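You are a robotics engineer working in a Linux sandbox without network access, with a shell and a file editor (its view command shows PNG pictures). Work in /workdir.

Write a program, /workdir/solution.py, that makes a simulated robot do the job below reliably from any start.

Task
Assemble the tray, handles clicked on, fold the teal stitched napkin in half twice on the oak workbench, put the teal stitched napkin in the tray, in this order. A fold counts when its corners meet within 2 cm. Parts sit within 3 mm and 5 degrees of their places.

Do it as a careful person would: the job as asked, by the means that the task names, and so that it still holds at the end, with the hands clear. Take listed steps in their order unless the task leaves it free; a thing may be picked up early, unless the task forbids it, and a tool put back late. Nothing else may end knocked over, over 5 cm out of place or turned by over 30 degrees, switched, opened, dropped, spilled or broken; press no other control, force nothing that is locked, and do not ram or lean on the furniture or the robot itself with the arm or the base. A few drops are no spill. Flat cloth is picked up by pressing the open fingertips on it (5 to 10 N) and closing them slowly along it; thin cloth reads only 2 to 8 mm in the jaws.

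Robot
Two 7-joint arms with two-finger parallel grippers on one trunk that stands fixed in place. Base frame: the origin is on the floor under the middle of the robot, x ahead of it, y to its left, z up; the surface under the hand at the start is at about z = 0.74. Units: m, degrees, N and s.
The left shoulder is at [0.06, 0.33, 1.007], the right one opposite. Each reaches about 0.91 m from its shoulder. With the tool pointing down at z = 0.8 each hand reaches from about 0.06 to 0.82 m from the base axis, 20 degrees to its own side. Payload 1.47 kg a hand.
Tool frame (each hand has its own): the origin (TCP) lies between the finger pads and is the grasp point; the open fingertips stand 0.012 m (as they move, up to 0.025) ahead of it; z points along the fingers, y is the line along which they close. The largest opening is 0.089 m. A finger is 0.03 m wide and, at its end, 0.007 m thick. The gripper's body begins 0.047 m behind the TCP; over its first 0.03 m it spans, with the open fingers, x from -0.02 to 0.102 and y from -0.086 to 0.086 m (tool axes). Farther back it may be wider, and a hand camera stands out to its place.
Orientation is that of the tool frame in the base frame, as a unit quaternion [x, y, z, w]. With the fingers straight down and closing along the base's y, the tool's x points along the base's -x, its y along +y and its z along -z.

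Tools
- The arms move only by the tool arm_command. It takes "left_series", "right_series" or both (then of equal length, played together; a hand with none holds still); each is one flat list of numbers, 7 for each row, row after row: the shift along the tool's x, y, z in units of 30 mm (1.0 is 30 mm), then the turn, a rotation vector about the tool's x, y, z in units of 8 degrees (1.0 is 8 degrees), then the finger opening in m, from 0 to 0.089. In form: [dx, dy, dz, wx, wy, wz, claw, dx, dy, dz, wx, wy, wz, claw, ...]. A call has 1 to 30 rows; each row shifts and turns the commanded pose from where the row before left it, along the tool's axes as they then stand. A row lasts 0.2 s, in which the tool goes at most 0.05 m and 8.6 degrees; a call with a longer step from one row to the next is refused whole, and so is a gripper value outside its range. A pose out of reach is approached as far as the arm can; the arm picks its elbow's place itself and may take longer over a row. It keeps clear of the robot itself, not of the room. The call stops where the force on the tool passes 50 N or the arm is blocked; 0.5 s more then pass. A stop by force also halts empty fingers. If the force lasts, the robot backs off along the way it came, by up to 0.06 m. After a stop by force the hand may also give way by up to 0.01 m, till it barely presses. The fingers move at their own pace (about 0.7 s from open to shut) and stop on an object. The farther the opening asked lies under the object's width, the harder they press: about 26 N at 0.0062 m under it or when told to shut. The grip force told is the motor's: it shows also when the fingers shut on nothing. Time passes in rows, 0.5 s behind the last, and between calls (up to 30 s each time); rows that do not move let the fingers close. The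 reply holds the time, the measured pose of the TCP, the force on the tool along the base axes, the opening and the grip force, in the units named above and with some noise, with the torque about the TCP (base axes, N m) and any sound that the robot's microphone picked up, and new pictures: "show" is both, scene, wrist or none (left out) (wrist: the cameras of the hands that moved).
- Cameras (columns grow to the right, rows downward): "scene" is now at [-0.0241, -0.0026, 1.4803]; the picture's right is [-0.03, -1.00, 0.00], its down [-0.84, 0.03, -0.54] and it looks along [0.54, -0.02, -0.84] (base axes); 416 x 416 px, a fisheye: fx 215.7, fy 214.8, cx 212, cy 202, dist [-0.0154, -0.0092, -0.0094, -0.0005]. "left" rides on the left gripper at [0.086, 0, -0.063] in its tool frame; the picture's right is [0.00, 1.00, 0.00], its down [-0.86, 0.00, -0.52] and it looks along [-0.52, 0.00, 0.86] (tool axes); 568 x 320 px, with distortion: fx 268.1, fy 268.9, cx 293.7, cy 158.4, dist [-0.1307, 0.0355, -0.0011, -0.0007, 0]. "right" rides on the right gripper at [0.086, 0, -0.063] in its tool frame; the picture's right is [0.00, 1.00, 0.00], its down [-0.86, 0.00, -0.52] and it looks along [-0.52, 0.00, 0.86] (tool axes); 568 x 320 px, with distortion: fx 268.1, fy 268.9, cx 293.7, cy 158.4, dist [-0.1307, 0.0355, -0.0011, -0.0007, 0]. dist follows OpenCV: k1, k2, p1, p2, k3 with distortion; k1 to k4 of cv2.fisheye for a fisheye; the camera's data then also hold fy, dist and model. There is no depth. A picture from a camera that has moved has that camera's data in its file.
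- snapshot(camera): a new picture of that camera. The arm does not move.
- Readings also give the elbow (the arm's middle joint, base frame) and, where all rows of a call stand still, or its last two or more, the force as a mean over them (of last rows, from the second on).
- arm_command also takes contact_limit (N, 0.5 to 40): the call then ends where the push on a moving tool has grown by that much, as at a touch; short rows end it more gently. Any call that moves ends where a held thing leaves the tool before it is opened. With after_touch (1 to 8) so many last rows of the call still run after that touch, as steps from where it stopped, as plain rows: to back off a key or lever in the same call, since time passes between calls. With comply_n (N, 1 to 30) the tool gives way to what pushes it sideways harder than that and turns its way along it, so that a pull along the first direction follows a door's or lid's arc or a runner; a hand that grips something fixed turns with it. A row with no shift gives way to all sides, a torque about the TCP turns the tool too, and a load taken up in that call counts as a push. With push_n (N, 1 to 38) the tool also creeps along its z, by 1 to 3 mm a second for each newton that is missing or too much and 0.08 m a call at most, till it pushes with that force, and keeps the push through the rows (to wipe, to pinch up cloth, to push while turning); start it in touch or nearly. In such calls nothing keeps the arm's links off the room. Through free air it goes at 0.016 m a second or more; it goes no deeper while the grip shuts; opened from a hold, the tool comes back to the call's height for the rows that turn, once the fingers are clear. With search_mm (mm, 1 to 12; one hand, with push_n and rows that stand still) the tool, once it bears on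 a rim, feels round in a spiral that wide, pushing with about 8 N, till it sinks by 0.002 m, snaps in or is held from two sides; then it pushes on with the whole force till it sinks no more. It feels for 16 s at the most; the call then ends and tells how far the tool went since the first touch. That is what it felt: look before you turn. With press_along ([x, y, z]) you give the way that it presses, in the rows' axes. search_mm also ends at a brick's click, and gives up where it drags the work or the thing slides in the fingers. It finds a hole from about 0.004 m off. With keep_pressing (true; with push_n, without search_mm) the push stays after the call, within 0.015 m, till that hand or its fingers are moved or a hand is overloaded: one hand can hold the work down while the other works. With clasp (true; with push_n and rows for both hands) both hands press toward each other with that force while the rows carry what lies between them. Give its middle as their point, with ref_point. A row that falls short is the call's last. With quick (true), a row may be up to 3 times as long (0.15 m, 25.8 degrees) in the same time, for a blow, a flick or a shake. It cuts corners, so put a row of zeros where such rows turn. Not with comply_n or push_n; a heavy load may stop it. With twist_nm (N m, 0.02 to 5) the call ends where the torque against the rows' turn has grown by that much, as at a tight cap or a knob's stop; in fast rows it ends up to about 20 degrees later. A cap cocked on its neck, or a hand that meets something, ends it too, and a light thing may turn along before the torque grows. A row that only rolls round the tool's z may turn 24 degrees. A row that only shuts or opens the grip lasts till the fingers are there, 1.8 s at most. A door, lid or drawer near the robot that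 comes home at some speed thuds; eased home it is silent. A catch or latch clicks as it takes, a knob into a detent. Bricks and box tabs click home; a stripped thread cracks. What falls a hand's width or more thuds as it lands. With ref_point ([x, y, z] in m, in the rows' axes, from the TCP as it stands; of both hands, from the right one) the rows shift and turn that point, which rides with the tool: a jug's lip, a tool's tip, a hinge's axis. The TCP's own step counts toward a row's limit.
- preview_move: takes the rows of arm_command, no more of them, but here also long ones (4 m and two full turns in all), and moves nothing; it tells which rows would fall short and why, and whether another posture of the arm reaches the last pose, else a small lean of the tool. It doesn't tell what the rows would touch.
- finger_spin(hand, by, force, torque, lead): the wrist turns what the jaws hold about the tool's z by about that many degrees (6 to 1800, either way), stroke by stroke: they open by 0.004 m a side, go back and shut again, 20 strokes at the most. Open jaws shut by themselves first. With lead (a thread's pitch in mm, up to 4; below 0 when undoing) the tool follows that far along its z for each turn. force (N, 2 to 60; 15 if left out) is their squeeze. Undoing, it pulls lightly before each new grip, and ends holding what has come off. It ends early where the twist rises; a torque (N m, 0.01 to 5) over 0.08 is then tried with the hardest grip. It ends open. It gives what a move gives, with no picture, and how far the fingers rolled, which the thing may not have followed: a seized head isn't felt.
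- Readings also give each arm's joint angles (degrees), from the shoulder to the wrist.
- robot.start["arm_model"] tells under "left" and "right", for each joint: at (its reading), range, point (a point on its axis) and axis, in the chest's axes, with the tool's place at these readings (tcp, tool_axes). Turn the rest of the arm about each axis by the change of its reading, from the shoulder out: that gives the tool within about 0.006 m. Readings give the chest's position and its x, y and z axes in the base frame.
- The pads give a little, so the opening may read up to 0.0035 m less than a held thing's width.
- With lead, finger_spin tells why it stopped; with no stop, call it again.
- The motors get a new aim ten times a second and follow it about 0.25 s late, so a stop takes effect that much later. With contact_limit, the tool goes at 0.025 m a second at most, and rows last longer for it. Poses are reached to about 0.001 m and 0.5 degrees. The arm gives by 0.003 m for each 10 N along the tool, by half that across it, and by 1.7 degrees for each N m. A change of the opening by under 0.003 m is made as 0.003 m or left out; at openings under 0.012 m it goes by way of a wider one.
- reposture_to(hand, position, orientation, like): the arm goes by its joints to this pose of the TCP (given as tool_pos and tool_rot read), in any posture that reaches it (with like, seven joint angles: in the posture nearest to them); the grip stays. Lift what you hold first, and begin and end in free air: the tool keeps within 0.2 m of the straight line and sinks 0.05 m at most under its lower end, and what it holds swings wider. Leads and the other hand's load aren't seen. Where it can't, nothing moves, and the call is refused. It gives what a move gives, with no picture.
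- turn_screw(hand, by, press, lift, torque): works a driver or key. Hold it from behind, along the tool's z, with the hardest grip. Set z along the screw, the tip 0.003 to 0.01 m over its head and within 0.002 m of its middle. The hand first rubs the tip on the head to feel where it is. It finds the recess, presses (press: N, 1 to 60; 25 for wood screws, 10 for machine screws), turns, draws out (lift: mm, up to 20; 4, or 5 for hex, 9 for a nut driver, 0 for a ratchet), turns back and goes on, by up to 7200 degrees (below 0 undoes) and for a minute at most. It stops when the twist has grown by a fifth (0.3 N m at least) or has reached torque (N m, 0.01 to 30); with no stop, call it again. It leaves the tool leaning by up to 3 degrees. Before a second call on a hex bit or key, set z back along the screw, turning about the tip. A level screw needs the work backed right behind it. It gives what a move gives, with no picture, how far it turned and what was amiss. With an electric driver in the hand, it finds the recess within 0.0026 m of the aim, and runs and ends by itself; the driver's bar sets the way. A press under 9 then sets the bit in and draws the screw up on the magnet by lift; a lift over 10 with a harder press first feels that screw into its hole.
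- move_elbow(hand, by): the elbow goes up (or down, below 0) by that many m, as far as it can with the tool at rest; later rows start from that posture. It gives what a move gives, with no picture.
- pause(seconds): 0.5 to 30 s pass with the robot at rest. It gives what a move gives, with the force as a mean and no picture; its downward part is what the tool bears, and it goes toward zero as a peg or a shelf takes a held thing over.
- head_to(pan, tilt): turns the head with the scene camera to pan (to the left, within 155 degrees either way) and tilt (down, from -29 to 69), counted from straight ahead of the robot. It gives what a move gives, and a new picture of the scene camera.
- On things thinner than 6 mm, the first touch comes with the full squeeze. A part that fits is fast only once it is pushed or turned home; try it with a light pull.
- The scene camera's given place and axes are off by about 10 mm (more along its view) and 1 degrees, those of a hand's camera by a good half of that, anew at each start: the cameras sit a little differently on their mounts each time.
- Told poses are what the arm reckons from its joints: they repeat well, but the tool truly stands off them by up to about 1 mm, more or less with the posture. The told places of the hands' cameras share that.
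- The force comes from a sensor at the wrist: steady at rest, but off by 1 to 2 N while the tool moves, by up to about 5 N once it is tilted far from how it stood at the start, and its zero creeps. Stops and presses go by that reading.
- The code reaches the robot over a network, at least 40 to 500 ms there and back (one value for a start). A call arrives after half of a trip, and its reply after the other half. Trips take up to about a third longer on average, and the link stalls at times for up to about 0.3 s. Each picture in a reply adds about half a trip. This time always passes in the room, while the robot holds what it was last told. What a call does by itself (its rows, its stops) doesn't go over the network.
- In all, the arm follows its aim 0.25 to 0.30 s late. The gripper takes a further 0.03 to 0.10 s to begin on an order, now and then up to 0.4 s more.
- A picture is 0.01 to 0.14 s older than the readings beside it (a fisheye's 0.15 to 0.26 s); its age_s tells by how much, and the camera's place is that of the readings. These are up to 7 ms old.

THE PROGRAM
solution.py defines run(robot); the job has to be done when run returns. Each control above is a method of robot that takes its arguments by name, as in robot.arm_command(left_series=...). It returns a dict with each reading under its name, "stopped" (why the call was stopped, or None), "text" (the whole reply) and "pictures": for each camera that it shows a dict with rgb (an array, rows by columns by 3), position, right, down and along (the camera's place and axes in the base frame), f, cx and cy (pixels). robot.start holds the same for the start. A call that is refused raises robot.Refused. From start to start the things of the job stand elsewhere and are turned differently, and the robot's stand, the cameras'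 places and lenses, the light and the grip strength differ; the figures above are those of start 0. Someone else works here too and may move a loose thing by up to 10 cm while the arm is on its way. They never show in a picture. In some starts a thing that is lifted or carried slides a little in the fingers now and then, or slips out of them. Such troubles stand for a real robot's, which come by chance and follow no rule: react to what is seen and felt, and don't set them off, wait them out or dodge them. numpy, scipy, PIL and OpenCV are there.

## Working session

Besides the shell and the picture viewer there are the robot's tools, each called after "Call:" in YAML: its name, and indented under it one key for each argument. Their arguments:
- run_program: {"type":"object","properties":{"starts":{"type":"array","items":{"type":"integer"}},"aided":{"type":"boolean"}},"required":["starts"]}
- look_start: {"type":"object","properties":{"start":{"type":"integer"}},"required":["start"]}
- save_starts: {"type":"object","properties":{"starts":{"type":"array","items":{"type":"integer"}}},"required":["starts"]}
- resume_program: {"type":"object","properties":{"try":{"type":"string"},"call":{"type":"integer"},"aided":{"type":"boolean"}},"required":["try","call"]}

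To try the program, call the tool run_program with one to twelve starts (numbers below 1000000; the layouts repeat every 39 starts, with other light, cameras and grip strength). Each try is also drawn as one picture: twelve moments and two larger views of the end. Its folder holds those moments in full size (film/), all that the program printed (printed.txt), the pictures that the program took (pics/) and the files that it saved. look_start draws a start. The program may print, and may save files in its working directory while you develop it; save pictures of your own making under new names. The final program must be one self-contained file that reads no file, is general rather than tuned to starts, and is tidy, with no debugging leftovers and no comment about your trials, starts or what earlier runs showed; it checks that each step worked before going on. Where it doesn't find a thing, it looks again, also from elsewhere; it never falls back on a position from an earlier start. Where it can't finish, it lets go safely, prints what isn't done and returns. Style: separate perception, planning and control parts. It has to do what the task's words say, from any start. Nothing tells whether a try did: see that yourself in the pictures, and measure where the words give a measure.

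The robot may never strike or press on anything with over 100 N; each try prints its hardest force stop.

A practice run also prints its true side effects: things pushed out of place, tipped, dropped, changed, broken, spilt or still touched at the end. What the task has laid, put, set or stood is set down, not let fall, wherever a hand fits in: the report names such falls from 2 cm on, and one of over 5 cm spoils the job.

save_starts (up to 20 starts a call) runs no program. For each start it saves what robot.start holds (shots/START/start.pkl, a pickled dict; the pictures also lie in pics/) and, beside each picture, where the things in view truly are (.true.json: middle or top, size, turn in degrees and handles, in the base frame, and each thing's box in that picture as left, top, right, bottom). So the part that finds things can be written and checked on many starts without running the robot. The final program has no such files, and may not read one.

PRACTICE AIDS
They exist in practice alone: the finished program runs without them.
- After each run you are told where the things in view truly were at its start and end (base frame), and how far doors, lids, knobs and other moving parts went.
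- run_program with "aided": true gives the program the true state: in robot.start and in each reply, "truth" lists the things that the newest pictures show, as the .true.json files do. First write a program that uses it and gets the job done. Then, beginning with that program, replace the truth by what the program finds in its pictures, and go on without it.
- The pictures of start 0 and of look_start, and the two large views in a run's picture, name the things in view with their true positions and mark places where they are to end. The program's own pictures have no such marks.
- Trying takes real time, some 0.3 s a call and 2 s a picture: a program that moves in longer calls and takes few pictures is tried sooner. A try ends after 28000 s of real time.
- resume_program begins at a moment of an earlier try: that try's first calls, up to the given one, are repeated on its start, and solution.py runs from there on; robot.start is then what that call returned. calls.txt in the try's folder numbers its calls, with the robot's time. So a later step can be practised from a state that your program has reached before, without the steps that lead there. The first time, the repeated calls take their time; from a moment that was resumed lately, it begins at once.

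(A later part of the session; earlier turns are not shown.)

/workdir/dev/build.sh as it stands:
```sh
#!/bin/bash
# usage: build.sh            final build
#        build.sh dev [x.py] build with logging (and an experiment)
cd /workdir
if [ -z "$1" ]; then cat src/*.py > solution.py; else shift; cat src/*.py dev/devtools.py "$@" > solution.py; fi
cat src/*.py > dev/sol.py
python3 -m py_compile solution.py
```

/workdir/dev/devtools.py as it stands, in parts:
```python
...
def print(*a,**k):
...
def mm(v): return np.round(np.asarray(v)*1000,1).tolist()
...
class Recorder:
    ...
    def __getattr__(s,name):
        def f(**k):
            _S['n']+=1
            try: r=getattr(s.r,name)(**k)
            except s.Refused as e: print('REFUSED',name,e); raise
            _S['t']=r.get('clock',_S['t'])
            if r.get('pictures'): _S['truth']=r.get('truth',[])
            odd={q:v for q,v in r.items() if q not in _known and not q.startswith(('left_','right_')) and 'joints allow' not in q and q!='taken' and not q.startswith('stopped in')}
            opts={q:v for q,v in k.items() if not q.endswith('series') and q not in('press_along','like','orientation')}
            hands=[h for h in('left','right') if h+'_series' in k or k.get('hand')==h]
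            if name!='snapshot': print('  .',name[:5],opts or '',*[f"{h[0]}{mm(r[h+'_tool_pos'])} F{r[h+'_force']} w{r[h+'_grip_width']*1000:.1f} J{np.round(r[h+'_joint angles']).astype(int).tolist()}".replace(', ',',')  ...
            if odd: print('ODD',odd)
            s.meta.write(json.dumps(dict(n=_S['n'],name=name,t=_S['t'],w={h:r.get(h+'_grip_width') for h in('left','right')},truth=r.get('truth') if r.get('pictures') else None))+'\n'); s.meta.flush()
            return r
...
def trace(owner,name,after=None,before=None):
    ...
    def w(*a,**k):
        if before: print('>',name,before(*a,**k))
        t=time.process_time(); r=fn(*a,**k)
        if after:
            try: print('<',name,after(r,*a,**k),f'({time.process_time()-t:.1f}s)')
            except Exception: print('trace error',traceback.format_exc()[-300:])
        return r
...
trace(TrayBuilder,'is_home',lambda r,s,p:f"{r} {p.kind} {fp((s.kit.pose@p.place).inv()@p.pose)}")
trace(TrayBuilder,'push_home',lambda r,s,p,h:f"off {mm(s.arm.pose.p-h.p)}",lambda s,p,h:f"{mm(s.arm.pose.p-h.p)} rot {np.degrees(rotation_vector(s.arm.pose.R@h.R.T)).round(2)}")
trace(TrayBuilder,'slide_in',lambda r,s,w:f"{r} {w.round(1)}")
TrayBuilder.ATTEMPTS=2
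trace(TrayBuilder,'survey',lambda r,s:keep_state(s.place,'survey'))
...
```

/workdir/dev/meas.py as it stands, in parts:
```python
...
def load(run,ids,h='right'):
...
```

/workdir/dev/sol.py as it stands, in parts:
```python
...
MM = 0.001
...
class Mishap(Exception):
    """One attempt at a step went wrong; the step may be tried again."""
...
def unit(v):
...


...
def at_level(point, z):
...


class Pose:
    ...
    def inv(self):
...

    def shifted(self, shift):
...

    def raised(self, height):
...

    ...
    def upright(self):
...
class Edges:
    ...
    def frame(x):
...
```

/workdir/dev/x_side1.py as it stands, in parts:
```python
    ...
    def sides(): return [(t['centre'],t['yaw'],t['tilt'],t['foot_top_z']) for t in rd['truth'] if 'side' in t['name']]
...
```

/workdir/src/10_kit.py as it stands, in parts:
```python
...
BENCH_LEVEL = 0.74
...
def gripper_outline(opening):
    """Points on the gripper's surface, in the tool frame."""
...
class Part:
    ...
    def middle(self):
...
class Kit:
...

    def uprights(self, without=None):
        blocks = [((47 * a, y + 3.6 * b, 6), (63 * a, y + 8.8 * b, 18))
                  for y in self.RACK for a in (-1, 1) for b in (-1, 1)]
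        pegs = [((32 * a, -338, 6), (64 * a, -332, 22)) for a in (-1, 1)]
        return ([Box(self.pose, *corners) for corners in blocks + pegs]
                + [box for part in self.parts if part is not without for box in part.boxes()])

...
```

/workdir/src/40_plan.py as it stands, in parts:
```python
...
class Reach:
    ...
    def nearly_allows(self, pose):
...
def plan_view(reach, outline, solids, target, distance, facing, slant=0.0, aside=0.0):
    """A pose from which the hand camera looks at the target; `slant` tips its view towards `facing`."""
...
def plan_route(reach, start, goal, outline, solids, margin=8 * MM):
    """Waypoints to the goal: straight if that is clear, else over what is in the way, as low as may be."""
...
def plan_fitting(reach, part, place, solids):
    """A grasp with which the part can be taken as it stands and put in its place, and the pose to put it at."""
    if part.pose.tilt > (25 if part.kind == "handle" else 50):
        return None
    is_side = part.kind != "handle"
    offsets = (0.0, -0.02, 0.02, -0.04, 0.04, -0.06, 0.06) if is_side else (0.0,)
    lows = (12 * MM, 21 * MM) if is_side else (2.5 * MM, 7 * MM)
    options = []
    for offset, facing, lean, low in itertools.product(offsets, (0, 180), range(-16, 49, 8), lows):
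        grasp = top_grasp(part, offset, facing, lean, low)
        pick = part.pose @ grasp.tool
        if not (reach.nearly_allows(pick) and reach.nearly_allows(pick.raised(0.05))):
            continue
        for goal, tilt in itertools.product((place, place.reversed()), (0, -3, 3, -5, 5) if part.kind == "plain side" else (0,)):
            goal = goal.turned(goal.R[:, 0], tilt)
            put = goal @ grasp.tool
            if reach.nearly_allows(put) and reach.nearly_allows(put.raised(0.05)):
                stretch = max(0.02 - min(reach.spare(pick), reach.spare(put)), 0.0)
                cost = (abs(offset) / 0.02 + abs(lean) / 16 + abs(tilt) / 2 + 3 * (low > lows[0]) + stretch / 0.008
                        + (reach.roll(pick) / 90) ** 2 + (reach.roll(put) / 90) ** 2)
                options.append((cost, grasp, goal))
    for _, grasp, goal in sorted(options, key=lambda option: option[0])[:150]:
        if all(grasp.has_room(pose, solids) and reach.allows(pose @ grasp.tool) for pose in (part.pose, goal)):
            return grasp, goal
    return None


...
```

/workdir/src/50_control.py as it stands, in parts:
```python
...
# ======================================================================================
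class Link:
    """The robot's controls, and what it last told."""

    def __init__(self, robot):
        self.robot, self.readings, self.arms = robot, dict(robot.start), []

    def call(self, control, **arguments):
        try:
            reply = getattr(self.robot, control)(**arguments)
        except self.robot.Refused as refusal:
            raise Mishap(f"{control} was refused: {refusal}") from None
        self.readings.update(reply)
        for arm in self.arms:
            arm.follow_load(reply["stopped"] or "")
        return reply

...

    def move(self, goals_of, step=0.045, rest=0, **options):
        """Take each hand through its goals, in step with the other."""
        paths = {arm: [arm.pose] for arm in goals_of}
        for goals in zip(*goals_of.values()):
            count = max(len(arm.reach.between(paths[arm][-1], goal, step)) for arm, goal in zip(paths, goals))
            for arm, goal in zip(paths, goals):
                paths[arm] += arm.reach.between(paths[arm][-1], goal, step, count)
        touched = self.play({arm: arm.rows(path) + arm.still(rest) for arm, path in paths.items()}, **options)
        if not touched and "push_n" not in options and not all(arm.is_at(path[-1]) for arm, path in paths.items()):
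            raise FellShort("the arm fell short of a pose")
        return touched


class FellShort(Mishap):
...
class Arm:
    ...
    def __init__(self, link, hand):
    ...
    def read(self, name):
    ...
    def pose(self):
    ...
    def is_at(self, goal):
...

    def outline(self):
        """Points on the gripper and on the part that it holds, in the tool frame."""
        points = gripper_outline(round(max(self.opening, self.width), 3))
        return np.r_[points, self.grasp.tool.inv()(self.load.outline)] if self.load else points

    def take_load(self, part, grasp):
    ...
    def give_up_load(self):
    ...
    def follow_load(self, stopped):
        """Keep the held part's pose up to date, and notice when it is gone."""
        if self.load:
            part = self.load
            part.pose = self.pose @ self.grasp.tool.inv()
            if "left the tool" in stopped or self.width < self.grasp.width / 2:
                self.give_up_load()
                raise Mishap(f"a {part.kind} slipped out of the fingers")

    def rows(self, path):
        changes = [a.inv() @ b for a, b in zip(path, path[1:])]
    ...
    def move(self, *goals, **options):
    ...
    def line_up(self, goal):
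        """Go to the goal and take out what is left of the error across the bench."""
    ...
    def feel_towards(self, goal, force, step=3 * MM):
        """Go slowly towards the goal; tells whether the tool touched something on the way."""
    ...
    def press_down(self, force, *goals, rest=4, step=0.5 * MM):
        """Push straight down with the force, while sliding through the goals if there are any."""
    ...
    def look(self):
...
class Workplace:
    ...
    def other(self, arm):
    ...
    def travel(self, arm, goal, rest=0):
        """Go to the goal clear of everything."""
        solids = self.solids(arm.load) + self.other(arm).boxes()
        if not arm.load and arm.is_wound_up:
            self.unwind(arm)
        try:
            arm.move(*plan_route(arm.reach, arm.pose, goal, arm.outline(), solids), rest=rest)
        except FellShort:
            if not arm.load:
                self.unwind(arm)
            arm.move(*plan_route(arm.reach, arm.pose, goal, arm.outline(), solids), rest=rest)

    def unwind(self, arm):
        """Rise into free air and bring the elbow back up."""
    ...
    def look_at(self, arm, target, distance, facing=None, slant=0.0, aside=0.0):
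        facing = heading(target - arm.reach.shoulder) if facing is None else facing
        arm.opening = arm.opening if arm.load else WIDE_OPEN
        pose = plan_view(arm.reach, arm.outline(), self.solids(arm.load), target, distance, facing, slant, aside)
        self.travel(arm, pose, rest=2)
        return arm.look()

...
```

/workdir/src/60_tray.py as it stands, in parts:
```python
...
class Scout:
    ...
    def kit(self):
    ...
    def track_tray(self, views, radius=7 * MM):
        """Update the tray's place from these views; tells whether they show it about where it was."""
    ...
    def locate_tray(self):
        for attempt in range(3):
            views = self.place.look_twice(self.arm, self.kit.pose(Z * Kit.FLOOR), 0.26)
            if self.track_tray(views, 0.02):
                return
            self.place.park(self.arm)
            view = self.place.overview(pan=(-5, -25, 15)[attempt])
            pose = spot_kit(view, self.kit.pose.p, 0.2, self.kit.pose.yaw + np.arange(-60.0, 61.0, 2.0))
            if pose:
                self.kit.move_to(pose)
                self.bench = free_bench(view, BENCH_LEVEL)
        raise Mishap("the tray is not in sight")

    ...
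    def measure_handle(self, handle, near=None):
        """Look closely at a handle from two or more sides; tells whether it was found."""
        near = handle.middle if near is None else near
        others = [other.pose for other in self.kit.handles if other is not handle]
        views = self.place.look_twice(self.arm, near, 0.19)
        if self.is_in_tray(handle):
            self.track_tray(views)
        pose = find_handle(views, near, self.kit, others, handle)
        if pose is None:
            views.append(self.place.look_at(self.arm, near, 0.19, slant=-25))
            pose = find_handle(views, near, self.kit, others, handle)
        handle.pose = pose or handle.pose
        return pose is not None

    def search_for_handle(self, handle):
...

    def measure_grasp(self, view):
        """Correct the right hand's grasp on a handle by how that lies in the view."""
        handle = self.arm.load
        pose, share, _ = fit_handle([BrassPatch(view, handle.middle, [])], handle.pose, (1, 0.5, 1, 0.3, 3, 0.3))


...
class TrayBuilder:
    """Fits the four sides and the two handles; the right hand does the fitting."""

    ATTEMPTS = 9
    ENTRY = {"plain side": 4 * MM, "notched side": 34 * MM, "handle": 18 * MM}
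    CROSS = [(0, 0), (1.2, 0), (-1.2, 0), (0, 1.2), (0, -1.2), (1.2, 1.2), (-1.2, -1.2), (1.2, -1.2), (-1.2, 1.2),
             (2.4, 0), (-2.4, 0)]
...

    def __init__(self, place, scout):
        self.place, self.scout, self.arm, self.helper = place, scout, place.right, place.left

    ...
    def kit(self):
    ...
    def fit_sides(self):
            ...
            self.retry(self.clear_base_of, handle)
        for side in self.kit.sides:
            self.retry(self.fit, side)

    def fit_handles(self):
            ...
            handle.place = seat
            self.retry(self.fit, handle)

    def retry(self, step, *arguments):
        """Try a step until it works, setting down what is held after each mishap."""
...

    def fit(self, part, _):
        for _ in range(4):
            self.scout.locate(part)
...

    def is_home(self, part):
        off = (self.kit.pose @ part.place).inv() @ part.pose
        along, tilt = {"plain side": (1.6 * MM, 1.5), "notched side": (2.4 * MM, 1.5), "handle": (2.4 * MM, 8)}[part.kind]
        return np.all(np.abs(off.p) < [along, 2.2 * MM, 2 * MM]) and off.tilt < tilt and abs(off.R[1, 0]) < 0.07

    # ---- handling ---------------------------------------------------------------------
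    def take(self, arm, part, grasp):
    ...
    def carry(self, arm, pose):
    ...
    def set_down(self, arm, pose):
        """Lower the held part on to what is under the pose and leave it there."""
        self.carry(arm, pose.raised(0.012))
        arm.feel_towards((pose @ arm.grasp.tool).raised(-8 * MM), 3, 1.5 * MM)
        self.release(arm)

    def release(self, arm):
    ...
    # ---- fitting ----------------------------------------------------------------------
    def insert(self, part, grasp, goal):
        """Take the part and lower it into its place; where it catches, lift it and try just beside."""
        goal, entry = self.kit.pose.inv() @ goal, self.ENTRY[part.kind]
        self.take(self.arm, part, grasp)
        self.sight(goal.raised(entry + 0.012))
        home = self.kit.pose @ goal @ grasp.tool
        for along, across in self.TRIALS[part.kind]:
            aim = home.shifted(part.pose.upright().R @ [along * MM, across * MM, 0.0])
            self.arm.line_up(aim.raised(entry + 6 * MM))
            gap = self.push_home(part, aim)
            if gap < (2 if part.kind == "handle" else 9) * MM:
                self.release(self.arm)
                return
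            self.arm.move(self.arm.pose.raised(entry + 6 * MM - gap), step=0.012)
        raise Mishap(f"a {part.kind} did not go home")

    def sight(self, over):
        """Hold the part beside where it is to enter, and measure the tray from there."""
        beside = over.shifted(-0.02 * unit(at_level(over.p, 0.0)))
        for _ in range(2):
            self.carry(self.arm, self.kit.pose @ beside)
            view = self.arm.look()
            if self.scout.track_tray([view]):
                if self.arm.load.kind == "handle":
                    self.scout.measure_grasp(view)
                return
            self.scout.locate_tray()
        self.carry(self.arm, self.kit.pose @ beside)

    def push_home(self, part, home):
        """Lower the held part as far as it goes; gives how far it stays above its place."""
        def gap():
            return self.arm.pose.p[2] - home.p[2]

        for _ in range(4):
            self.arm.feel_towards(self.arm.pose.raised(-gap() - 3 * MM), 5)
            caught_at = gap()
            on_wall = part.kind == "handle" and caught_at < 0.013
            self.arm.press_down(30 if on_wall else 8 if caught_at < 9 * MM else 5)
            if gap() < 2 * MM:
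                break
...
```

```bash
cd /workdir && python3 - <<'E'
import re
def sub(f,a,b,n=1):
    s=open(f).read(); assert s.count(a)>=1,(f,a); open(f,'w').write(s.replace(a,b,n))
f='src/50_control.py'
sub(f,'''        if not touched and "push_n" not in options and not all(arm.is_at(path[-1]) for arm, path in paths.items()):
            raise FellShort("the arm fell short of a pose")
        return touched
''','''        if touched or "push_n" in options or all(arm.is_at(path[-1]) for arm, path in paths.items()):
            return touched
        if not tries:
            raise FellShort("the arm fell short of a pose")
        return self.move({arm: path[-1:] for arm, path in paths.items()}, step, rest, tries - 1, **options)
''')
sub(f,'''def move(self, goals_of, step=0.045, rest=0, **options):
        """Take each hand through its goals, in step with the other."""''','''def move(self, goals_of, step=0.045, rest=0, tries=1, **options):
        """Take each hand through its goals, in step with the other; tells whether that ended at a touch."""''')
sub(f,'''    def outline(self):
        """Points on the gripper and on the part that it holds, in the tool frame."""
        points = gripper_outline(round(max(self.opening, self.width), 3))
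        return np.r_[points, self.grasp.tool.inv()(self.load.outline)] if self.load else points
''','''    def outline(self, sag=0.0):
        """Points on the gripper and on the part that it holds, were that to slide down by `sag`, in the tool frame."""
        points = gripper_outline(round(max(self.opening, self.width), 3))
        if not self.load:
            return points
        held = self.grasp.tool.inv()(self.load.outline)
        return np.r_[points, held, held - sag * self.pose.R[2]]
''')
sub(f,'''                self.give_up_load()
                raise Mishap''','''                self.give_up_load()
                if not part.held:
                    part.pose = part.pose.raised(BENCH_LEVEL + 0.015 - part.middle[2])
                raise Mishap''')
sub(f,'''        try:
            arm.move(*plan_route(arm.reach, arm.pose, goal, arm.outline(), solids), rest=rest)
        except FellShort:
            if not arm.load:
                self.unwind(arm)
            arm.move(*plan_route(arm.reach, arm.pose, goal, arm.outline(), solids), rest=rest)
''','''        try:
            arm.move(*plan_route(arm.reach, arm.pose, goal, arm.outline(SAG), solids), rest=rest)
        except FellShort:
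            if arm.load:
                raise
            self.unwind(arm)
            arm.move(*plan_route(arm.reach, arm.pose, goal, arm.outline(), solids), rest=rest)
''')
sub(f,"pose = plan_view(arm.reach, arm.outline(), ","pose = plan_view(arm.reach, arm.outline(SAG), ")
sub(f,'''        self.readings.update(reply)
''','''        self.readings.update(reply)
        self.heard = reply.get("heard", "")
''')
sub(f,'''self.robot, self.readings, self.arms = robot, dict(robot.start), []''','''self.robot, self.readings, self.arms, self.heard = robot, dict(robot.start), [], ""''')
sub(f,'''class Link:''','''SAG = 0.02  # how far a held part may slide down in the fingers unnoticed


class Link:''')
f='src/10_kit.py'
sub(f,'''    def uprights(self''','''    def settled(self, part, pose):
        """The pose, lifted out of the floor under it if it sinks in a little."""
        points = self.pose.inv()(pose(part.outline)) / MM
        x, y = np.abs(points[:, 0]), points[:, 1]
        floor = np.select([np.maximum(x, np.abs(y)) < 96, (x < 108) & (y > -383) & (y < 113)], [14, 6], 0)
        return pose.raised(np.clip((floor - points[:, 2]).max(), 0.0, 2.5) * MM)

    def uprights(self''')
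f='src/40_plan.py'
sub(f,"reach.nearly_allows(put.raised(0.05))","reach.nearly_allows(put.raised(0.06))")
f='src/60_tray.py'
sub(f,'''        handle.pose = pose or handle.pose
        return pose is not None
''','''        if pose:
            handle.pose = self.kit.settled(handle, pose)
        return pose is not None
''')
s=open(f).read()
a=s.index("\n    def measure_grasp"); b=s.index("\n\n# ====",a)
s=s[:a]+s[b:]
a=s.index("    ATTEMPTS = 9"); b=s.index("    def __init__(self, place, scout)")
s=s[:a]+'''    ATTEMPTS = 12
    # Where a part rests on the tray just beside its place: along it, inwards and up (mm).
    PERCH = {"plain side": (0, 20, 4), "notched side": (8, 20, 34), "handle": (28, 4, 18)}
    CROSS = [(0, 0), (1.2, 0), (-1.2, 0), (0, 1.2), (0, -1.2), (1.2, 1.2), (-1.2, -1.2), (1.2, -1.2), (-1.2, 1.2),
             (2.4, 0), (-2.4, 0)]
    TRIALS = {"plain side": [(0, 0), (0, 0)], "notched side": CROSS, "handle": CROSS[:5]}

'''+s[b:]
s=s.replace('''        for side in self.kit.sides:
            self.retry(self.fit, side)
''','''        self.retry(self.fit_loose_sides)
''')
s=s.replace("            self.retry(self.fit, handle)\n","            self.retry(lambda _: self.fit(handle))\n")
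s=s.replace('''    def fit(self, part, _):
''','''    def fit_loose_sides(self, _):
        """Until a notched side locks them, the plain ones count as loose."""
        locked = self.kit.sides[2].fitted
        for side in self.kit.sides:
            side.fitted &= locked
        for side in self.kit.sides:
            if not side.fitted:
                self.fit(side)

    def fit(self, part):
''')
s=s.replace('''        along, tilt = {"plain side": (1.6 * MM, 1.5), "notched side": (2.4 * MM, 1.5), "handle": (2.4 * MM, 8)}[part.kind]
        return np.all(np.abs(off.p) < [along, 2.2 * MM, 2 * MM]) and off.tilt < tilt and abs(off.R[1, 0]) < 0.07
''','''        play, tilt = {"plain side": ((2, 3.5, 2), 1.5), "notched side": ((2.4, 2.4, 2), 1.5), "handle": ((2.4, 2.4, 2), 8)}[part.kind]
        return np.all(np.abs(off.p) / MM < play) and off.tilt < tilt and abs(off.R[1, 0]) < 0.07
''')
s=s.replace('''        self.carry(arm, pose.raised(0.012))
        arm.feel_towards((pose @ arm.grasp.tool).raised(-8 * MM), 3, 1.5 * MM)
''','''        self.carry(arm, pose.raised(SAG + 5 * MM))
        arm.feel_towards((pose @ arm.grasp.tool).raised(-8 * MM), 3, 2 * MM)
''')
a=s.index("    def insert(self")
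s=s[:a]+'''    def insert(self, part, grasp, goal):
        """Take the part and lower it into its place; where it catches, lift it and try just beside."""
        goal, (along, inwards, up) = self.kit.pose.inv() @ goal, np.array(self.PERCH[part.kind]) * MM
        inward, hover = -unit(at_level(goal.p, 0.0)), up + 6 * MM
        self.take(self.arm, part, grasp)
        self.sight(goal.shifted(0.02 * inward + Z * (hover + SAG)))
        lengthwise = max((goal.R[:, 0], -goal.R[:, 0]), key=lambda way: way @ self.kit.pose.inv()(self.arm.reach.shoulder))
        self.sound(self.kit.pose @ goal.shifted(along * lengthwise + inwards * inward + up * Z))
        home = self.kit.pose @ goal @ grasp.tool
        for shift in self.TRIALS[part.kind]:
            aim = home.shifted(part.pose.upright().R[:, :2] @ shift * MM)
            self.arm.line_up(aim.raised(hover))
            gap = self.lower(part, aim)
            if gap < (4 if part.kind == "handle" else 9) * MM:
                if part.kind == "handle":
                    self.click()
                self.release(self.arm)
                return
            self.arm.move(self.arm.pose.raised(hover - gap), step=0.012)
        raise Mishap(f"a {part.kind} did not go home")

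    def sight(self, pose):
        """Hold the part at this pose of the tray's frame, and measure the tray from there."""
        for _ in range(2):
            self.carry(self.arm, self.kit.pose @ pose)
            if self.scout.track_tray([self.arm.look()]):
                return
            self.scout.locate_tray()
        self.carry(self.arm, self.kit.pose @ pose)

    def sound(self, perch):
        """Touch the held part down on the perch, to learn how low it hangs in the fingers."""
        arm, tool = self.arm, perch @ self.arm.grasp.tool
        arm.move(tool.raised(SAG + 6 * MM), rest=1)
        if not arm.feel_towards(tool.raised(-6 * MM), 3):
            raise Mishap("the tray was not felt under the held part")
        arm.grasp.tool = arm.grasp.tool.raised(arm.pose.p[2] - tool.p[2])
        arm.move(arm.pose.raised(7 * MM), step=0.012)

    def lower(self, part, home):
        """Lower the held part as far as it goes; gives how far it stays above its place."""
        def gap():
            return self.arm.pose.p[2] - home.p[2]

        for _ in range(4):
            self.arm.feel_towards(self.arm.pose.raised(-gap() - 3 * MM), 5)
            caught_at = gap()
            self.arm.press_down(8 if caught_at < 9 * MM else 5)
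            if gap() < (4 if part.kind == "handle" else 2) * MM:
                break
            along, across, _ = part.pose.upright().R.T
            if gap() < caught_at - 2 * MM:
                continue
            if part.kind == "handle":
                way = along if caught_at > 14 * MM else across
            else:
                way = across if caught_at < 9 * MM else None
            if way is None or not self.slide_in(way):
                break
        return gap()

    def slide_in(self, way):
        """Slide the held part to and fro under a light push; tells whether it sank."""
        level = self.arm.pose.p[2]
        for shift in (2, -4, 6, -8, 4):
            self.arm.press_down(3, self.arm.pose.shifted(way * shift * MM), rest=2)
            if self.arm.pose.p[2] < level - 1.5 * MM:
                return True
        return False

    def click(self):
        """Press ever harder until the handle snaps on, or slides in the fingers."""
        level = self.arm.pose.p[2]
        for force in (12, 16, 20, 24, 28, 33):
            self.arm.press_down(force, rest=3)
            if "snap" in self.place.link.heard or self.arm.pose.p[2] < level - 6 * MM:
                return
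'''
open(f,'w').write(s)
f='dev/devtools.py'
sub(f,"trace(TrayBuilder,'push_home'","trace(TrayBuilder,'sound',lambda r,s,p:f\"{mm(s.arm.pose.p[2]-_S['z0']-0.007)}\",lambda s,p:_S.update(z0=(p@s.arm.grasp.tool).p[2]))\ntrace(TrayBuilder,'lower'")
sub(f,"TrayBuilder.ATTEMPTS=2","TrayBuilder.ATTEMPTS=4")
sub(f,"        if before: print('>',name,before(*a,**k))","        b=before and before(*a,**k)\n        if b: print('>',name,b)")
sub(f,"if odd: print('ODD',odd)","if odd: print('ODD',odd,opts)")
E
grep -n "heard\|snap" src/*.py | head; dev/build.sh dev
```

```text
src/50_control.py:13:        self.robot, self.readings, self.arms, self.heard = robot, dict(robot.start), [], ""
src/50_control.py:21:        self.heard = reply.get("heard", "")
src/50_control.py:155:        picture = self.link.call("snapshot", camera=self.hand)["pictures"][self.hand]
src/50_control.py:217:        return View(self.link.call("snapshot", camera="scene")["pictures"]["scene"], self.head_lens)
src/60_tray.py:392:        """Press ever harder until the handle snaps on, or slides in the fingers."""
src/60_tray.py:396:            if "snap" in self.place.link.heard or self.arm.pose.p[2] < level - 6 * MM:
```

Call:
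run_program:
  starts: [0,1,2,26,7,9,29,30]
  aided: true

```text
start 0: the program ran to its end; ended at 408 s after 248 calls; force stops 0; side effects: none; picture: runs/038_start0/film.png
truly, at the start (base frame, m): notched tray side middle [0.588, -0.17, 0.767], turned 0.0 degrees; plain tray side middle [0.588, -0.216, 0.763], turned 0.0 degrees; notched tray side middle [0.588, -0.262, 0.767], turned 0.0 degrees; plain tray side middle [0.588, -0.308, 0.763], turned 0.0 degrees; brass handle middle [0.738, -0.337, 0.744], turned -130.0 degrees; brass handle middle [0.463, -0.348, 0.748], turned -152.0 degrees; teal stitched napkin middle [0.542, 0.271, 0.741], its own corners [[0.634, 0.118, 0.741], [0.694, 0.354, 0.742], [0.456, 0.418, 0.741], [0.395, 0.182, 0.743]], 100% lying open; oak workbench top [0.598, -0.34, 0.74], turned -90.0 degrees; tray top [0.588, -0.025, 0.754], turned -90.0 degrees; tray parts board middle [0.588, -0.16, 0.751], turned -90.0 degrees; napkin tray middle [0.588, -0.025, 0.75], turned -90.0 degrees
truly, at the end (base frame, m): notched tray side middle [0.59, 0.06, 0.771], turned 0.0 degrees; plain tray side middle [0.673, -0.023, 0.767], turned 90.0 degrees; notched tray side middle [0.59, -0.106, 0.771], turned 0.0 degrees; plain tray side middle [0.506, -0.023, 0.767], turned 90.0 degrees; brass handle middle [0.59, 0.06, 0.792], turned 180.0 degrees; brass handle middle [0.59, -0.107, 0.792], turned -180.0 degrees; teal stitched napkin middle [0.542, 0.271, 0.741], its own corners [[0.634, 0.118, 0.741], [0.694, 0.354, 0.742], [0.456, 0.418, 0.741], [0.395, 0.182, 0.743]], 100% lying open; oak workbench top [0.598, -0.34, 0.74], turned -90.0 degrees; tray top [0.589, -0.023, 0.754], turned -90.0 degrees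; napkin tray middle [0.589, -0.023, 0.75], turned -90.0 degrees; tray parts board middle [0.589, -0.157, 0.751], turned -90.0 degrees

start 1: the program ran to its end; ended at 570 s after 301 calls; force stops 0; side effects: none; picture: runs/038_start1/film.png
truly, at the start (base frame, m): notched tray side middle [0.588, -0.17, 0.767], turned 0.0 degrees; plain tray side middle [0.588, -0.216, 0.763], turned 0.0 degrees; notched tray side middle [0.588, -0.262, 0.767], turned 0.0 degrees; plain tray side middle [0.588, -0.308, 0.763], turned 0.0 degrees; brass handle middle [0.636, -0.119, 0.758], turned -125.0 degrees; brass handle middle [0.58, -0.384, 0.75], turned 47.0 degrees; teal stitched napkin middle [0.62, 0.289, 0.741], its own corners [[0.699, 0.128, 0.741], [0.779, 0.359, 0.742], [0.547, 0.443, 0.741], [0.467, 0.212, 0.743]], 100% lying open; oak workbench top [0.598, -0.34, 0.74], turned -90.0 degrees; tray top [0.588, -0.025, 0.754], turned -90.0 degrees; napkin tray middle [0.588, -0.025, 0.75], turned -90.0 degrees
truly, at the end (base frame, m): notched tray side middle [0.59, 0.061, 0.771], turned 0.0 degrees; plain tray side middle [0.674, -0.022, 0.767], turned 90.0 degrees; notched tray side middle [0.59, -0.105, 0.771], turned 0.0 degrees; plain tray side middle [0.507, -0.022, 0.767], turned 90.0 degrees; brass handle middle [0.386, -0.124, 0.758], turned -97.0 degrees; teal stitched napkin middle [0.62, 0.289, 0.741], its own corners [[0.699, 0.128, 0.741], [0.779, 0.359, 0.742], [0.547, 0.443, 0.741], [0.467, 0.212, 0.743]], 100% lying open; tray top [0.59, -0.022, 0.754], turned -90.0 degrees; tray parts board middle [0.589, -0.158, 0.751], turned -90.0 degrees; napkin tray middle [0.59, -0.022, 0.75], turned -90.0 degrees

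start 2: the program ran to its end; ended at 430 s after 264 calls; force stops 0; side effects: none; picture: runs/038_start2/film.png
truly, at the start (base frame, m): notched tray side middle [0.638, -0.27, 0.767], turned 0.0 degrees; plain tray side middle [0.638, -0.316, 0.763], turned 0.0 degrees; notched tray side middle [0.638, -0.362, 0.767], turned 0.0 degrees; plain tray side middle [0.638, -0.408, 0.763], turned 0.0 degrees; brass handle middle [0.73, -0.445, 0.75], turned 35.0 degrees; brass handle middle [0.558, -0.462, 0.75], turned 84.0 degrees; teal stitched napkin middle [0.661, 0.178, 0.741], its own corners [[0.826, 0.109, 0.741], [0.735, 0.335, 0.742], [0.505, 0.246, 0.741], [0.596, 0.019, 0.743]], 100% lying open; oak workbench top [0.648, -0.44, 0.74], turned -90.0 degrees; tray top [0.638, -0.125, 0.754], turned -90.0 degrees; napkin tray middle [0.638, -0.125, 0.75], turned -90.0 degrees
truly, at the end (base frame, m): notched tray side middle [0.64, -0.042, 0.771], turned 0.0 degrees; plain tray side middle [0.723, -0.125, 0.767], turned 90.0 degrees; notched tray side middle [0.64, -0.208, 0.771], turned 0.0 degrees; plain tray side middle [0.556, -0.125, 0.767], turned 90.0 degrees; brass handle middle [0.64, -0.042, 0.792], turned 180.0 degrees; brass handle middle [0.64, -0.209, 0.792], turned 180.0 degrees; teal stitched napkin middle [0.661, 0.178, 0.741], its own corners [[0.826, 0.109, 0.741], [0.735, 0.335, 0.742], [0.505, 0.246, 0.741], [0.596, 0.019, 0.743]], 100% lying open; oak workbench top [0.648, -0.44, 0.74], turned -90.0 degrees; tray top [0.639, -0.124, 0.754], turned -90.0 degrees; napkin tray middle [0.639, -0.124, 0.75], turned -90.0 degrees; tray parts board middle [0.639, -0.259, 0.751], turned -90.0 degrees

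start 26: the program ran to its end; ended at 284 s after 150 calls; force stops 0; side effects: none; picture: runs/038_start26/film.png
truly, at the start (base frame, m): notched tray side middle [0.688, -0.12, 0.767], turned 0.0 degrees; plain tray side middle [0.688, -0.166, 0.763], turned 0.0 degrees; notched tray side middle [0.688, -0.212, 0.767], turned 0.0 degrees; plain tray side middle [0.688, -0.258, 0.763], turned 0.0 degrees; brass handle middle [0.76, -0.419, 0.744], turned 0.0 degrees; brass handle middle [0.618, -0.29, 0.75], turned -179.0 degrees; teal stitched napkin middle [0.702, 0.335, 0.741], its own corners [[0.848, 0.231, 0.741], [0.809, 0.472, 0.742], [0.565, 0.435, 0.741], [0.603, 0.194, 0.743]], 100% lying open; oak workbench top [0.698, -0.29, 0.74], turned -90.0 degrees; tray top [0.688, 0.025, 0.754], turned -90.0 degrees; napkin tray middle [0.688, 0.025, 0.75], turned -90.0 degrees
truly, at the end (base frame, m): notched tray side middle [0.689, 0.11, 0.771], turned 0.0 degrees; plain tray side middle [0.773, 0.027, 0.767], turned 90.0 degrees; notched tray side middle [0.69, -0.057, 0.771], turned 0.0 degrees; plain tray side middle [0.606, 0.027, 0.767], turned 90.0 degrees; brass handle middle [0.826, -0.469, 0.744], turned -15.0 degrees; teal stitched napkin middle [0.702, 0.335, 0.741], its own corners [[0.848, 0.231, 0.741], [0.809, 0.472, 0.742], [0.565, 0.435, 0.741], [0.603, 0.194, 0.743]], 100% lying open; oak workbench top [0.698, -0.29, 0.74], turned -90.0 degrees; tray top [0.689, 0.026, 0.754], turned -90.0 degrees; tray parts board middle [0.688, -0.109, 0.751], turned -90.0 degrees

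start 7: the program ran to its end; ended at 422 s after 256 calls; force stops 0; side effects: none; picture: runs/038_start7/film.png
truly, at the start (base frame, m): notched tray side middle [0.588, -0.22, 0.767], turned 0.0 degrees; plain tray side middle [0.588, -0.266, 0.763], turned 0.0 degrees; notched tray side middle [0.588, -0.312, 0.767], turned 0.0 degrees; plain tray side middle [0.588, -0.358, 0.763], turned 0.0 degrees; brass handle middle [0.609, -0.177, 0.757], turned -108.0 degrees; brass handle middle [0.479, -0.405, 0.75], turned -11.0 degrees; teal stitched napkin middle [0.559, 0.209, 0.741], its own corners [[0.667, 0.066, 0.741], [0.703, 0.308, 0.742], [0.459, 0.346, 0.741], [0.424, 0.104, 0.743]], 100% lying open; oak workbench top [0.598, -0.39, 0.74], turned -90.0 degrees; tray top [0.588, -0.075, 0.754], turned -90.0 degrees; tray parts board middle [0.588, -0.21, 0.751], turned -90.0 degrees; napkin tray middle [0.588, -0.075, 0.75], turned -90.0 degrees
truly, at the end (base frame, m): notched tray side middle [0.589, 0.01, 0.771], turned 0.0 degrees; plain tray side middle [0.672, -0.073, 0.767], turned 90.0 degrees; notched tray side middle [0.589, -0.157, 0.771], turned 0.0 degrees; plain tray side middle [0.505, -0.074, 0.767], turned 90.0 degrees; brass handle middle [0.589, 0.01, 0.792], turned -180.0 degrees; brass handle middle [0.589, -0.156, 0.792], turned -180.0 degrees; teal stitched napkin middle [0.559, 0.209, 0.741], its own corners [[0.667, 0.066, 0.741], [0.703, 0.308, 0.742], [0.459, 0.346, 0.741], [0.424, 0.104, 0.743]], 100% lying open; oak workbench top [0.598, -0.39, 0.74], turned -90.0 degrees; tray top [0.588, -0.074, 0.754], turned -90.0 degrees; napkin tray middle [0.588, -0.074, 0.75], turned -90.0 degrees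; tray parts board middle [0.588, -0.209, 0.751], turned -90.0 degrees; reel stand leaflet middle [0.856, 0.73, 1.133], turned -90.0 degrees

start 9: the program ran to its end; ended at 684 s after 414 calls; force stops 0; side effects: none; picture: runs/038_start9/film.png
truly, at the start (base frame, m): notched tray side middle [0.638, -0.17, 0.767], turned 0.0 degrees; plain tray side middle [0.638, -0.216, 0.763], turned 0.0 degrees; notched tray side middle [0.638, -0.262, 0.767], turned 0.0 degrees; plain tray side middle [0.638, -0.308, 0.763], turned 0.0 degrees; brass handle middle [0.679, -0.122, 0.758], turned -66.0 degrees; brass handle middle [0.636, -0.13, 0.756], turned -69.0 degrees; teal stitched napkin middle [0.619, 0.284, 0.741], its own corners [[0.781, 0.207, 0.741], [0.7, 0.438, 0.742], [0.466, 0.359, 0.741], [0.547, 0.128, 0.743]], 100% lying open; oak workbench top [0.648, -0.34, 0.74], turned -90.0 degrees; tray top [0.638, -0.025, 0.754], turned -90.0 degrees; napkin tray middle [0.638, -0.025, 0.75], turned -90.0 degrees; tray parts board middle [0.638, -0.16, 0.751], turned -90.0 degrees
truly, at the end (base frame, m): notched tray side middle [0.641, 0.058, 0.771], turned 0.0 degrees; plain tray side middle [0.724, -0.026, 0.767], turned 90.0 degrees; notched tray side middle [0.64, -0.109, 0.771], turned 0.0 degrees; plain tray side middle [0.557, -0.026, 0.767], turned 90.0 degrees; brass handle middle [0.641, 0.058, 0.792], turned 180.0 degrees; brass handle middle [0.64, -0.109, 0.792], turned 180.0 degrees; teal stitched napkin middle [0.619, 0.284, 0.741], its own corners [[0.781, 0.207, 0.741], [0.7, 0.438, 0.742], [0.466, 0.359, 0.741], [0.547, 0.128, 0.743]], 100% lying open; oak workbench top [0.648, -0.34, 0.74], turned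 -90.0 degrees; tray top [0.64, -0.025, 0.754], turned -90.0 degrees; napkin tray middle [0.64, -0.025, 0.75], turned -90.0 degrees; tray parts board middle [0.639, -0.159, 0.751], turned -90.0 degrees

start 29: the program ran to its end; ended at 443 s after 262 calls; force stops 0; side effects: none; picture: runs/038_start29/film.png
truly, at the start (base frame, m): notched tray side middle [0.688, -0.22, 0.767], turned 0.0 degrees; plain tray side middle [0.688, -0.266, 0.763], turned 0.0 degrees; notched tray side middle [0.688, -0.312, 0.767], turned 0.0 degrees; plain tray side middle [0.688, -0.358, 0.763], turned 0.0 degrees; brass handle middle [0.711, -0.244, 0.75], turned -4.0 degrees; brass handle middle [0.662, -0.448, 0.75], turned -177.0 degrees; teal stitched napkin middle [0.642, 0.268, 0.741], its own corners [[0.789, 0.165, 0.741], [0.748, 0.406, 0.742], [0.504, 0.367, 0.741], [0.545, 0.126, 0.743]], 100% lying open; oak workbench top [0.698, -0.39, 0.74], turned -90.0 degrees; tray top [0.688, -0.075, 0.754], turned -90.0 degrees
truly, at the end (base frame, m): notched tray side middle [0.691, 0.01, 0.771], turned 0.0 degrees; plain tray side middle [0.774, -0.073, 0.767], turned 90.0 degrees; notched tray side middle [0.691, -0.156, 0.771], turned 0.0 degrees; plain tray side middle [0.607, -0.073, 0.767], turned 90.0 degrees; brass handle middle [0.691, 0.011, 0.792], turned 180.0 degrees; brass handle middle [0.691, -0.156, 0.792], turned 180.0 degrees; teal stitched napkin middle [0.642, 0.268, 0.741], its own corners [[0.789, 0.165, 0.741], [0.748, 0.406, 0.742], [0.504, 0.367, 0.741], [0.545, 0.126, 0.743]], 100% lying open; oak workbench top [0.698, -0.39, 0.74], turned -90.0 degrees; tray top [0.69, -0.074, 0.754], turned -90.0 degrees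; napkin tray middle [0.69, -0.074, 0.75], turned -90.0 degrees; tray parts board middle [0.689, -0.21, 0.751], turned -90.0 degrees

start 30: the program ran to its end; ended at 74 s after 42 calls; force stops 0; side effects: none; picture: runs/038_start30/film.png
truly, at the start (base frame, m): notched tray side middle [0.588, -0.17, 0.767], turned 0.0 degrees; plain tray side middle [0.588, -0.216, 0.763], turned 0.0 degrees; notched tray side middle [0.588, -0.262, 0.767], turned 0.0 degrees; plain tray side middle [0.588, -0.308, 0.763], turned 0.0 degrees; brass handle middle [0.655, -0.389, 0.75], turned -174.0 degrees; brass handle middle [0.554, -0.129, 0.757], turned 118.0 degrees; teal stitched napkin middle [0.611, 0.319, 0.741], its own corners [[0.754, 0.211, 0.741], [0.722, 0.453, 0.742], [0.476, 0.423, 0.741], [0.509, 0.181, 0.743]], 100% lying open; oak workbench top [0.598, -0.34, 0.74], turned -90.0 degrees; tray top [0.588, -0.025, 0.754], turned -90.0 degrees; napkin tray middle [0.588, -0.025, 0.75], turned -90.0 degrees; tray parts board middle [0.588, -0.16, 0.751], turned -90.0 degrees
truly, at the end (base frame, m): notched tray side middle [0.588, -0.17, 0.767], turned 0.0 degrees; plain tray side middle [0.588, -0.216, 0.763], turned 0.0 degrees; notched tray side middle [0.588, -0.262, 0.767], turned 0.0 degrees; plain tray side middle [0.588, -0.308, 0.763], turned 0.0 degrees; brass handle middle [0.554, -0.129, 0.757], turned 118.0 degrees; teal stitched napkin middle [0.611, 0.319, 0.741], its own corners [[0.754, 0.211, 0.741], [0.722, 0.453, 0.742], [0.476, 0.423, 0.741], [0.509, 0.181, 0.743]], 100% lying open; tray top [0.588, -0.025, 0.754], turned -90.0 degrees; tray parts board middle [0.588, -0.16, 0.751], turned -90.0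 degrees; napkin tray middle [0.588, -0.025, 0.75], turned -90.0 degrees
```

```bash
cd /workdir; cat > dev/brief.sh <<'E'
#!/bin/bash
# brief.sh NNN : mishaps and sounds of all starts of a run
for d in /workdir/runs/$1_start*; do echo "== ${d##*/}: $(grep -E "Mishap|Stopped|ODD|CRASH|Error|find_side" $d/log.txt | sed "s/Mishap: //; s/ODD {'heard': //; s/{'push_n': //; s/[}']//g; s/ the fingers//" | cut -c1-90 | tr '\n' ' ')"; done
E
chmod +x dev/brief.sh; dev/brief.sh 038; for d in runs/038_*; do echo "${d##*/} $(grep -E "< (sound|lower)" $d/log.txt | sed -E 's/^\[[0-9 ]*\] < //; s/ \(.*//; s/sound /| s/; s/lower off \[[^,]*, [^,]*, (.*)\]/\1/' | tr '\n' ' ')"; done
```

```text
== 038_start0: [140 221] missed a handle. [149 237] missed a handle. [189 311] snap 20 [214 352] a handle slipped out of. [240 397] snap 20 
== 038_start1: [237 430] a handle did not stay in its place. [247 449] a handle slipped out of. [293 554] a handle did not stay in its place. [301 570] a handle slipped out of. [301 570] Stopped: a handle slipped out of. Not done: clicking the handles on. 
== 038_start2: [189 296] snap 20 [257 422] snap 20 
== 038_start26: [126 243] missed a handle. [142 269] there is no room to grip the handle. [146 276] there is no room to grip the handle. [150 283] there is no room to grip the handle. [150 283] Stopped: there is no room to grip the handle. Not done: clicking the handles on. 
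== 038_start29: [200 334] snap 20 [253 430] snap 20 
== 038_start30: [30 53] there is no room to grip the handle. [34 60] there is no room to grip the handle. [38 67] there is no room to grip the handle. [42 73] there is no room to grip the handle. [42 73] Stopped: there is no room to grip the handle. Not done: fitting the trays sides, c 
== 038_start7: [202 326] snap 20 [250 414] snap 20 
== 038_start9: [210 345] a notched side did not go home. [287 468] a notched side did not go home. [341 553] snap 20 [407 676] snap 20 
038_start0 | s-0.0 -0.0 | s-0.4 0.0 | s-0.3 -0.1 | s-0.3 16.4 15.1 -0.3 | s2.5 1.3 | s1.0 1.0 
038_start1 | s2.4 -0.1 | s1.3 0.1 | s-0.3 -0.2 | s0.2 9.2 22.0 9.0 | s4.9 -0.9 | s0.3 -0.3 
038_start2 | s-0.1 -0.2 | s-0.6 -0.5 | s-1.2 0.0 | s-0.0 -0.2 | s-0.1 -0.2 | s-0.1 1.3 | s0.5 1.0 
038_start26 | s-1.8 -0.0 | s-0.2 -0.6 | s-0.9 0.0 | s-0.7 0.1 
038_start29 | s-0.6 -0.1 | s-0.5 -0.2 | s-0.8 0.0 | s0.3 0.0 | s-0.6 0.1 | s0.3 1.0 | s0.4 1.0 
038_start30 
038_start7 | s-0.4 -0.2 | s0.3 0.1 | s0.4 -0.1 | s0.7 -0.4 | s-0.4 0.1 | s0.1 -0.3 | s-0.1 1.2 | s-0.1 1.0 
038_start9 | s-0.5 0.1 | s0.3 -0.2 | s-0.0 -0.3 | s0.2 -0.2 | s0.4 16.9 13.6 13.6 16.6 13.9 16.4 13.7 16.9 16.8 16.8 16.8 | s0.2 16.5 16.4 13.4 16.9 13.5 32.9 13.6 17.0 16.7 16.9 16.9 | s0.0 0.3 | s0.5 1.3 | s0.9 1.1 
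```

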